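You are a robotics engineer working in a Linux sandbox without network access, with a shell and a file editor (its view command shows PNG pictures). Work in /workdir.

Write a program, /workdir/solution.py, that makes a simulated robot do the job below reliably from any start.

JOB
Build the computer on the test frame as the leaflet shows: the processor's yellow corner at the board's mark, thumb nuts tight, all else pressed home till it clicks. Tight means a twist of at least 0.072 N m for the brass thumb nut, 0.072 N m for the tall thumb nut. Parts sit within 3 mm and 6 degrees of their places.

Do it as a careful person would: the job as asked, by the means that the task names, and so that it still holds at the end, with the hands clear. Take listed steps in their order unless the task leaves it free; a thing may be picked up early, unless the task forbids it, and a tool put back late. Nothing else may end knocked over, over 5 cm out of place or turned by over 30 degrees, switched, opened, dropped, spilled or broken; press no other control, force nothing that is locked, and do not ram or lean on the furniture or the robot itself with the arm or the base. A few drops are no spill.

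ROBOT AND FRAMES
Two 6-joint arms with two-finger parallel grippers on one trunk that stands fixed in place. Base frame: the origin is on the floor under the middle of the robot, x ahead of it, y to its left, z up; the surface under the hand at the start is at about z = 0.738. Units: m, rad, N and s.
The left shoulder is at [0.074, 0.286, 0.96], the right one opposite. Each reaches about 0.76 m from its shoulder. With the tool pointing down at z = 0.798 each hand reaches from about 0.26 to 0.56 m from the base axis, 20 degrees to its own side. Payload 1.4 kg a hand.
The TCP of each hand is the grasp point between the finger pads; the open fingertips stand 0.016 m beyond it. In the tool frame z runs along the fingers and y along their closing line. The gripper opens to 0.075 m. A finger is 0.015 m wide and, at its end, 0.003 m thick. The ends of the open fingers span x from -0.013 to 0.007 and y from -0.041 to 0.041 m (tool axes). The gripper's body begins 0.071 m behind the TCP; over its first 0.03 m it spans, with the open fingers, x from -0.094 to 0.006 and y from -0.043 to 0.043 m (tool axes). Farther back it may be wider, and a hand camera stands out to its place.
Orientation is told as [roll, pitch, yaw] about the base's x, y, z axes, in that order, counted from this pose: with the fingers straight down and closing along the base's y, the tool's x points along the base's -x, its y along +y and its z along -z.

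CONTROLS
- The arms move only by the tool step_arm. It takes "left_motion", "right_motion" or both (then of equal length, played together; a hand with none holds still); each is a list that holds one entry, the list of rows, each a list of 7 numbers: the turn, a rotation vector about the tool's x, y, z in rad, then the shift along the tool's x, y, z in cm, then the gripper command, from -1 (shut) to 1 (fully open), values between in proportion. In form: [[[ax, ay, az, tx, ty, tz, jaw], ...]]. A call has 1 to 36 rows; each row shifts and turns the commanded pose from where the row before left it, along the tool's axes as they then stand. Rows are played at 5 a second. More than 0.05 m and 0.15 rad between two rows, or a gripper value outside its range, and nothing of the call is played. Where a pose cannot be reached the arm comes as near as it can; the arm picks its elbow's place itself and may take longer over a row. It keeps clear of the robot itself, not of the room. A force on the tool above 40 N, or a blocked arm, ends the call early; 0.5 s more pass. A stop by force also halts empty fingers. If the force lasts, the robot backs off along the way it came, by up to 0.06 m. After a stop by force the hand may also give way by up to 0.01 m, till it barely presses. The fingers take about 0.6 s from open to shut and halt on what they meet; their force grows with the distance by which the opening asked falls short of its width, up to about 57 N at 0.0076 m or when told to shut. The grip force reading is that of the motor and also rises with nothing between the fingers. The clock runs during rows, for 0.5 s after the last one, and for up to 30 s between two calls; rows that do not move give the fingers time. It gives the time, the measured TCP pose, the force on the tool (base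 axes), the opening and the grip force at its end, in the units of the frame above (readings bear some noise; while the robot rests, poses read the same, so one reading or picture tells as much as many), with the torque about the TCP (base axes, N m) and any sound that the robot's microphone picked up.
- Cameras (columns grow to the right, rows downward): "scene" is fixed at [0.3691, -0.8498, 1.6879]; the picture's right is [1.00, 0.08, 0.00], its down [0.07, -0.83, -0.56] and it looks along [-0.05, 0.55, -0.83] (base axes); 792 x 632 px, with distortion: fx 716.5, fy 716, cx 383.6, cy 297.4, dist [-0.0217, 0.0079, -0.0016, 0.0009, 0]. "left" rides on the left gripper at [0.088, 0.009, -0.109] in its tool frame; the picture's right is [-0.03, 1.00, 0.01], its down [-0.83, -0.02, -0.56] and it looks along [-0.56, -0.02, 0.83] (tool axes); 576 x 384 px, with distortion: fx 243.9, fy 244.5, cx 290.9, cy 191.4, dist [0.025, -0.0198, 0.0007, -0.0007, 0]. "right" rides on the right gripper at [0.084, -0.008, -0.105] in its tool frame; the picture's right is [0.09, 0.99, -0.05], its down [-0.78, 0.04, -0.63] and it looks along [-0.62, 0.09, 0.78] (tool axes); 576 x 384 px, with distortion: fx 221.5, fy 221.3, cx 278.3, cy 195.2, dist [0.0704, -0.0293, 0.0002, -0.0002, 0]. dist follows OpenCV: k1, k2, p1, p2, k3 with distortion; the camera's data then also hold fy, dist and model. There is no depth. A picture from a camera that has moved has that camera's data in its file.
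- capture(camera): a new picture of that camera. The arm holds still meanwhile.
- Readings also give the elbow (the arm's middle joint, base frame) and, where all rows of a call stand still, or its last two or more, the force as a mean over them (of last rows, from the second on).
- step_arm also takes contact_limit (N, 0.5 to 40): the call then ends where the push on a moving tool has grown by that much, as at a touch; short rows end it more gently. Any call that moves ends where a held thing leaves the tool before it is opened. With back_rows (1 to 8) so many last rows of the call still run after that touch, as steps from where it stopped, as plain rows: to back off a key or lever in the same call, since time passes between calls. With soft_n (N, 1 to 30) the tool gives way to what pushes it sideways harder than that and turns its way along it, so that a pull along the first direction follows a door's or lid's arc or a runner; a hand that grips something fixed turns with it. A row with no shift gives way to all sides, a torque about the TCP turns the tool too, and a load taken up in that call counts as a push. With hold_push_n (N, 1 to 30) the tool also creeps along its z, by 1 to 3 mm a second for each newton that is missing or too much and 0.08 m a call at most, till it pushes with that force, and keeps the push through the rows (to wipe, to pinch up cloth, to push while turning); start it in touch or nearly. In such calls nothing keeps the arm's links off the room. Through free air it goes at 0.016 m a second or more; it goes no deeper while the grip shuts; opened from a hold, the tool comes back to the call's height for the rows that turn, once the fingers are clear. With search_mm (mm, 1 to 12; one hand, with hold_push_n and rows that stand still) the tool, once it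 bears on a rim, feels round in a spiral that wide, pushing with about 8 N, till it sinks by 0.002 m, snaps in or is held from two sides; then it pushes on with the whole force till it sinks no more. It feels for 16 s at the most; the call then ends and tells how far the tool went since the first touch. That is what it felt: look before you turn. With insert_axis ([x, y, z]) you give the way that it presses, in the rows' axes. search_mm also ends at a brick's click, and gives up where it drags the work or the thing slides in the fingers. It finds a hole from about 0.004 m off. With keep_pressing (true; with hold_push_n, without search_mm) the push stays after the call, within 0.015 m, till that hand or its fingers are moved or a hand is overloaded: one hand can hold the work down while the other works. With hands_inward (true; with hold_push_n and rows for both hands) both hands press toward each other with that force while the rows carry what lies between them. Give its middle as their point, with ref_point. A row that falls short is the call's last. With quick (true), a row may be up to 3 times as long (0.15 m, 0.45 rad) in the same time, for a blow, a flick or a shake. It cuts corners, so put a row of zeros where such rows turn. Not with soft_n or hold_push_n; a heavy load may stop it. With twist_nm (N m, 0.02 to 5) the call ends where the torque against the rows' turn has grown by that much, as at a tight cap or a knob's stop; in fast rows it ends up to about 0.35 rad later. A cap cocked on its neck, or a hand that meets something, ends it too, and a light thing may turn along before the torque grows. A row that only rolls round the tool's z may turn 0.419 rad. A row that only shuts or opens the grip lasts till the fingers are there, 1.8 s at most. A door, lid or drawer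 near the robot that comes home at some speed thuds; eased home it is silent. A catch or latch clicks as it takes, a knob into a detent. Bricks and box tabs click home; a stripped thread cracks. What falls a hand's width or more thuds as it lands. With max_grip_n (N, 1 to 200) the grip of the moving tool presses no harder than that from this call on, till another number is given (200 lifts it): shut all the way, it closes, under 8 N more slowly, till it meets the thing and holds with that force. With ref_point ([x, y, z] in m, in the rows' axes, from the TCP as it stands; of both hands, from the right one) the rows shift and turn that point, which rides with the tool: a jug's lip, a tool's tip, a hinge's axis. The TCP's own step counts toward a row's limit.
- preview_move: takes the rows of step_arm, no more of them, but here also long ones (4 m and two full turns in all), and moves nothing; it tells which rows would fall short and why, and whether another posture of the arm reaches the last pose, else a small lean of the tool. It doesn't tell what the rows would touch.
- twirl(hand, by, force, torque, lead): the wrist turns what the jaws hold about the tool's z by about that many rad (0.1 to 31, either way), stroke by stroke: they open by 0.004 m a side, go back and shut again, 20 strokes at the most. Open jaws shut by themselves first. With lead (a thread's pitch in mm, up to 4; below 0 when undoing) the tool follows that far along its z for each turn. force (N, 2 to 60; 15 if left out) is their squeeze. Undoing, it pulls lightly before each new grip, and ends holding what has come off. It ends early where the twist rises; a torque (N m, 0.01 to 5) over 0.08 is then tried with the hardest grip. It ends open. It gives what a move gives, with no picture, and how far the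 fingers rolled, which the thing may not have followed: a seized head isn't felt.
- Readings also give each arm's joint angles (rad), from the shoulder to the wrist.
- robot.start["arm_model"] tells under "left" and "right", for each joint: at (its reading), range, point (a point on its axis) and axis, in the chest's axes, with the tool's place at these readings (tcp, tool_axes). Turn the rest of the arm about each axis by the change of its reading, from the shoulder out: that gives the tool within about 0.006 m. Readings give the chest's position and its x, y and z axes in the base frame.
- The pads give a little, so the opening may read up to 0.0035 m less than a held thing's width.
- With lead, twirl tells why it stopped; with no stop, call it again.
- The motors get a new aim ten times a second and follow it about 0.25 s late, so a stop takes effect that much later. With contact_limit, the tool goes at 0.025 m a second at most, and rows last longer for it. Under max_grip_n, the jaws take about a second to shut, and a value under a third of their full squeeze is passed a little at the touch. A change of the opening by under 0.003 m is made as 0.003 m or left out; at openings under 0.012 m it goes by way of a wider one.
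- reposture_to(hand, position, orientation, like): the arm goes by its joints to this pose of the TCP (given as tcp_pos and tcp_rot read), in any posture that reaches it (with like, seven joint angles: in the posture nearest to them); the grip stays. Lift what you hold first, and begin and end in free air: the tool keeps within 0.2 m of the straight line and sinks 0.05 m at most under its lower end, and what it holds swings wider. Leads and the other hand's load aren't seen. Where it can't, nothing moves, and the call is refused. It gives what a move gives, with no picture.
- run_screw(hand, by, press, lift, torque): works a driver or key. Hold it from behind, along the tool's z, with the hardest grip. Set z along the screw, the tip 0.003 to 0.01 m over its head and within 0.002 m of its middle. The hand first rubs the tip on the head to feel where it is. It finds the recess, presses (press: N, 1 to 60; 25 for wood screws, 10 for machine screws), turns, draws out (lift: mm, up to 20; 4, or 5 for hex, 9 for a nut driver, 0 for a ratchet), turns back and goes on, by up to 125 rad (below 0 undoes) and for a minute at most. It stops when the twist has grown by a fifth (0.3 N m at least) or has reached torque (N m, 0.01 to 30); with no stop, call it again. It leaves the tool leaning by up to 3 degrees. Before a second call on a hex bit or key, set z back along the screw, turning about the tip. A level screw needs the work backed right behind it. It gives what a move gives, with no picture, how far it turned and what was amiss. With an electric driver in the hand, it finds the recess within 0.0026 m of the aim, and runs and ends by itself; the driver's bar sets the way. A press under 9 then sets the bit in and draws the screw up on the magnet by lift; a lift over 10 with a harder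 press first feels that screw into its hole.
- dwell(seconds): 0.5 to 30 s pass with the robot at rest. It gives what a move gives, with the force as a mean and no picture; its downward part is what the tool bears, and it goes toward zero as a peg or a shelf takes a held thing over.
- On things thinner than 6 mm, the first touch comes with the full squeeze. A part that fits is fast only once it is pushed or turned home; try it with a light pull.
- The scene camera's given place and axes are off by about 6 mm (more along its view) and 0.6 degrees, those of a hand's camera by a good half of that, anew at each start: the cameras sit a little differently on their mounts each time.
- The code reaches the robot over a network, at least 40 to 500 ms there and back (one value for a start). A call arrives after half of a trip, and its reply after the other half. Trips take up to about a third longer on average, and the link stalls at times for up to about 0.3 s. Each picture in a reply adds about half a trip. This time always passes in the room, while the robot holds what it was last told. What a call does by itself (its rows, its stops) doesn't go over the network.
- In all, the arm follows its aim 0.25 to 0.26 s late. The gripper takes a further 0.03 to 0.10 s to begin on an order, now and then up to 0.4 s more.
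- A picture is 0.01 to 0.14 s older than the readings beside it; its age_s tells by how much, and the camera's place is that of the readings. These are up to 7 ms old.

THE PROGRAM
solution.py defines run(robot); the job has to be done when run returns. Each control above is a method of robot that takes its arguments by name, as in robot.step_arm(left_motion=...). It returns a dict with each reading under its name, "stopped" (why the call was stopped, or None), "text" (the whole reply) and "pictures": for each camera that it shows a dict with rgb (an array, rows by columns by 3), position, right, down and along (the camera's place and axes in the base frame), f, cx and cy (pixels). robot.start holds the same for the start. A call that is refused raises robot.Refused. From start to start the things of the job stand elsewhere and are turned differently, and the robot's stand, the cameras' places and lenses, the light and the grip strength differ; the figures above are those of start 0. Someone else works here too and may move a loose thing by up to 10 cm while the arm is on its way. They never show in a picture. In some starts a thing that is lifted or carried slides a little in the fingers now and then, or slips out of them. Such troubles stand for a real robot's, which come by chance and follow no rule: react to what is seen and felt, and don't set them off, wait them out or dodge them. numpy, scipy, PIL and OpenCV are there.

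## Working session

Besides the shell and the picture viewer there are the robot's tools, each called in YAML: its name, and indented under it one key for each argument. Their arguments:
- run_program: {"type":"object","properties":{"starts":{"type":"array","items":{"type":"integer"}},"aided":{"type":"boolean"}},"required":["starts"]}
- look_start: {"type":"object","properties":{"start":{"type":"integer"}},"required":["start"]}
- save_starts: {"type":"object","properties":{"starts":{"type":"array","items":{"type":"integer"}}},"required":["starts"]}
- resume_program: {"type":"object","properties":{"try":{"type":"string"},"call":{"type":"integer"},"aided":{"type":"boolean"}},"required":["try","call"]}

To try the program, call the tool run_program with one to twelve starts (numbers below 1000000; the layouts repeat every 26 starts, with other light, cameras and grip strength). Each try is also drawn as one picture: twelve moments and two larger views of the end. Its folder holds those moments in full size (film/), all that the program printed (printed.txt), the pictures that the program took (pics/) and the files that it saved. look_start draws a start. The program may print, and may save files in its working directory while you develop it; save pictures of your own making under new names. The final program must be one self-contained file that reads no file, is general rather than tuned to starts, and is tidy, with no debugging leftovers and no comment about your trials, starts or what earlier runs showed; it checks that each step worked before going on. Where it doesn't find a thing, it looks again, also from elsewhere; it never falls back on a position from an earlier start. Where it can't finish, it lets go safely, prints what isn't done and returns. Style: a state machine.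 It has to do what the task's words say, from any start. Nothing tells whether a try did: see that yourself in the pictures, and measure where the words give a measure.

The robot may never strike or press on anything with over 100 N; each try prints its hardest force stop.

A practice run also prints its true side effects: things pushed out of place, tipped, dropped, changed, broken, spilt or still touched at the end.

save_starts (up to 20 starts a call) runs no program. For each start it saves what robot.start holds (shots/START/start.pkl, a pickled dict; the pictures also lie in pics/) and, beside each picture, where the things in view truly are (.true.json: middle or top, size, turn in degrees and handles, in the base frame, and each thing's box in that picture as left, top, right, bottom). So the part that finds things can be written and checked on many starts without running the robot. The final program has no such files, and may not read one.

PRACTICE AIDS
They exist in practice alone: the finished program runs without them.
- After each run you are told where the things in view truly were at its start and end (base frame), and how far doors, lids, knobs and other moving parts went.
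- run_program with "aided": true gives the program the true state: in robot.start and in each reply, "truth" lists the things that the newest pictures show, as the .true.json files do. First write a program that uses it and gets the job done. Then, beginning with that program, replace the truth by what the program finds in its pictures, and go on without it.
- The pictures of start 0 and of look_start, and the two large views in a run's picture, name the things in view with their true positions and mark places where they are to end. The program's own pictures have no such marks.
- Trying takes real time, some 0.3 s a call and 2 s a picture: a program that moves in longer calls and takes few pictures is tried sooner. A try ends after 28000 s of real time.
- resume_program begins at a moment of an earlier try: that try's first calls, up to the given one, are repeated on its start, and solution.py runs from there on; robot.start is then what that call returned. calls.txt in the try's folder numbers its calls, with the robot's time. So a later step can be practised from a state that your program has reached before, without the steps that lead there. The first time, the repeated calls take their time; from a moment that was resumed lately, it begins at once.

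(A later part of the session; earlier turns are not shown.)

View /workdir/v/final_check.png

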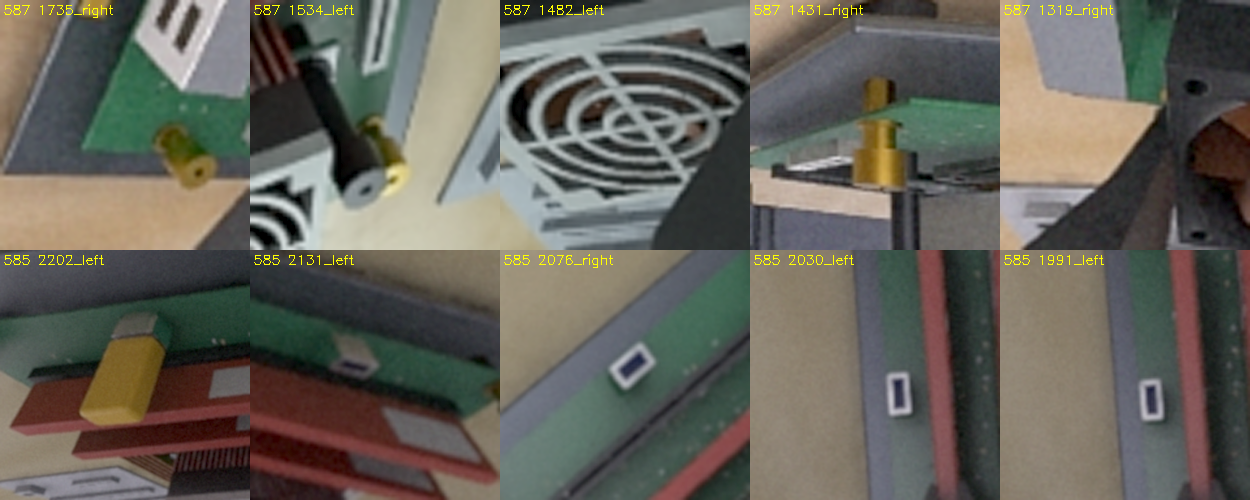

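View /workdir/v/final_ends.png

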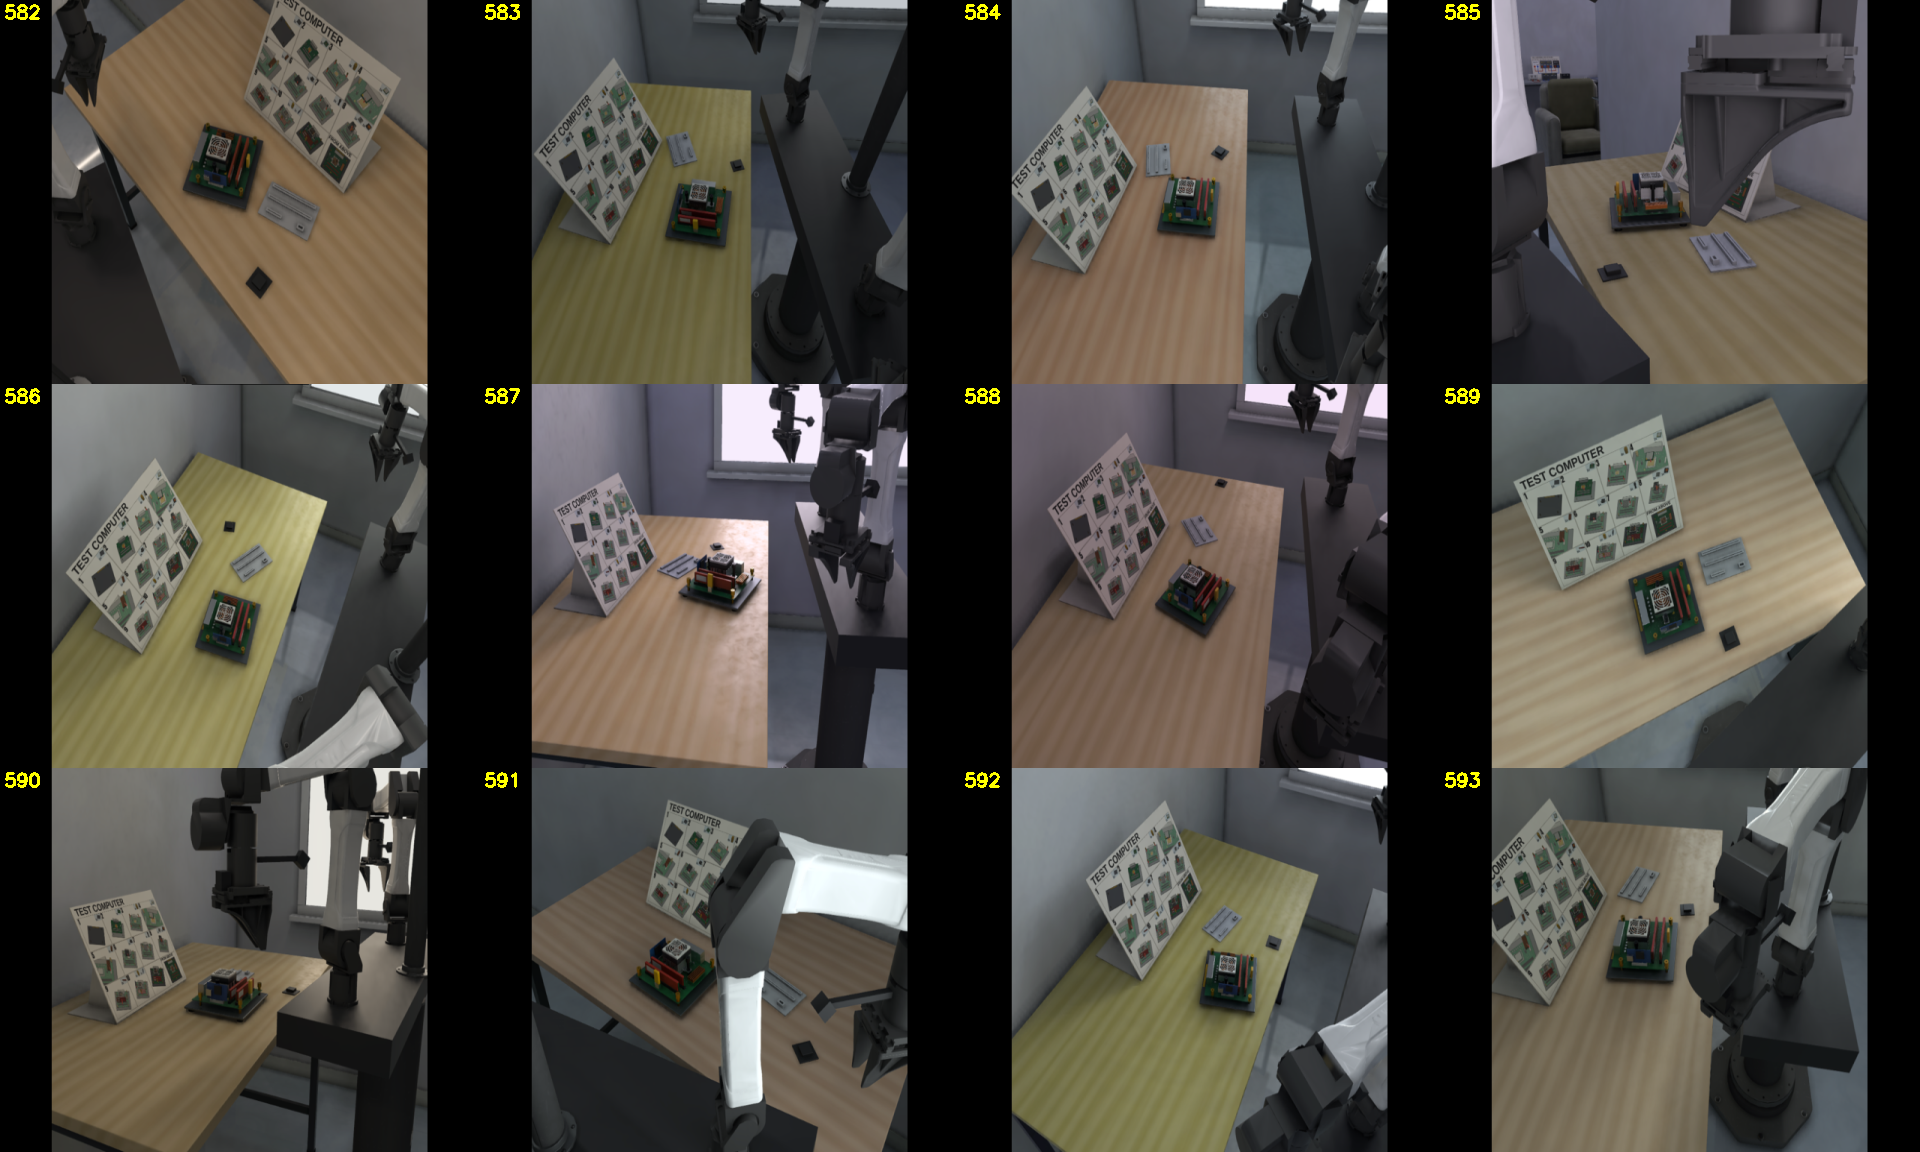

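```bash
cd /workdir; python -m py_compile solution.py && cmp solution.py runs/081_start582/solution.py && echo "final file = tested file"; grep -n "def slide\|def handier\|def nearer\|SLIDE" -A2 solution.py | cut -c1-170 | head -50; grep -n -i "open(\|truth\|pickle\|imwrite\|imread\|np.load\|start [0-9]" solution.py | head
```

```text
final file = tested file
1735:SLIDES = np.array([shift(distance * way[:3, 0]) @ turn(2, angle * DEG) for distance in (0, 0.018, 0.034, 0.06, 0.09, 0.12, 0.16)
1736-                   for way in yaws(12 if distance else 1) for angle in (0, -10, 10, -20, 20, -35, 35, -50, 50)])
1737-
--
2006:    poses = np.array([thing.T, *home @ SLIDES])
2007-    far = astray(home, poses)
2008-    costs = np.where(far < leeway, far + 1.5 * (far > 0.75), np.inf)
--
2598:def slide(world, thing, leg):
2599-    """Slide a thing along the table, with all that it carries."""
2600-    arm, way = leg.arm, 0 * UP
--
3097:    SLIDE = "slide"
3098-    DRAG = "drag"
3099-    TAKE = "take"
--
3129:            return State.CHOOSE if state is State.SLIDE or self.seat.part else State.PLAN
3130-        except self.mishaps as setback:
3131-            print(f"{state.value}: {setback}")
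--
3133:            if state in (State.SLIDE, State.TAKE, State.HAND_OVER, State.INSERT):
3134-                self.thing.failures[self.leg.arm.hand, self.leg.grasp] += 1
3135-            if state is State.HAND_OVER:
--
3247:            return State.SLIDE
3248-        if thing.kind in NUTS and remoteness(seat.T) > 0.585 and self.can_slide(work, [(thing, seat.T)]):
3249:            return State.SLIDE
3250-        remote = route.taking.min() > (4.5 + 2 * thing.kind.weight if self.leg else 2.5) and remoteness(thing.T) > 0.56
3251-        if (remote or np.isinf(route.taking.min())) and thing.parent is world.table and not (thing.kind.perch and self.leg):
--
3256:            return State.SLIDE
3257-        self.seat.setbacks += 3
3258-        raise Setback(f"no way brings the {thing.kind.name} to its seat")
--
3272:    def slide(self):
3273-        slide(self.world, self.thing, self.leg)
3274-        self.seat.setbacks += 0.5
--
3368:            return State.SLIDE
3369-        if not stroke:
3370-            raise Setback(f"no hand can turn the {thing.kind.name}")
--
3405:                return State.SLIDE
3406-        return State.FINISH
3407-
```

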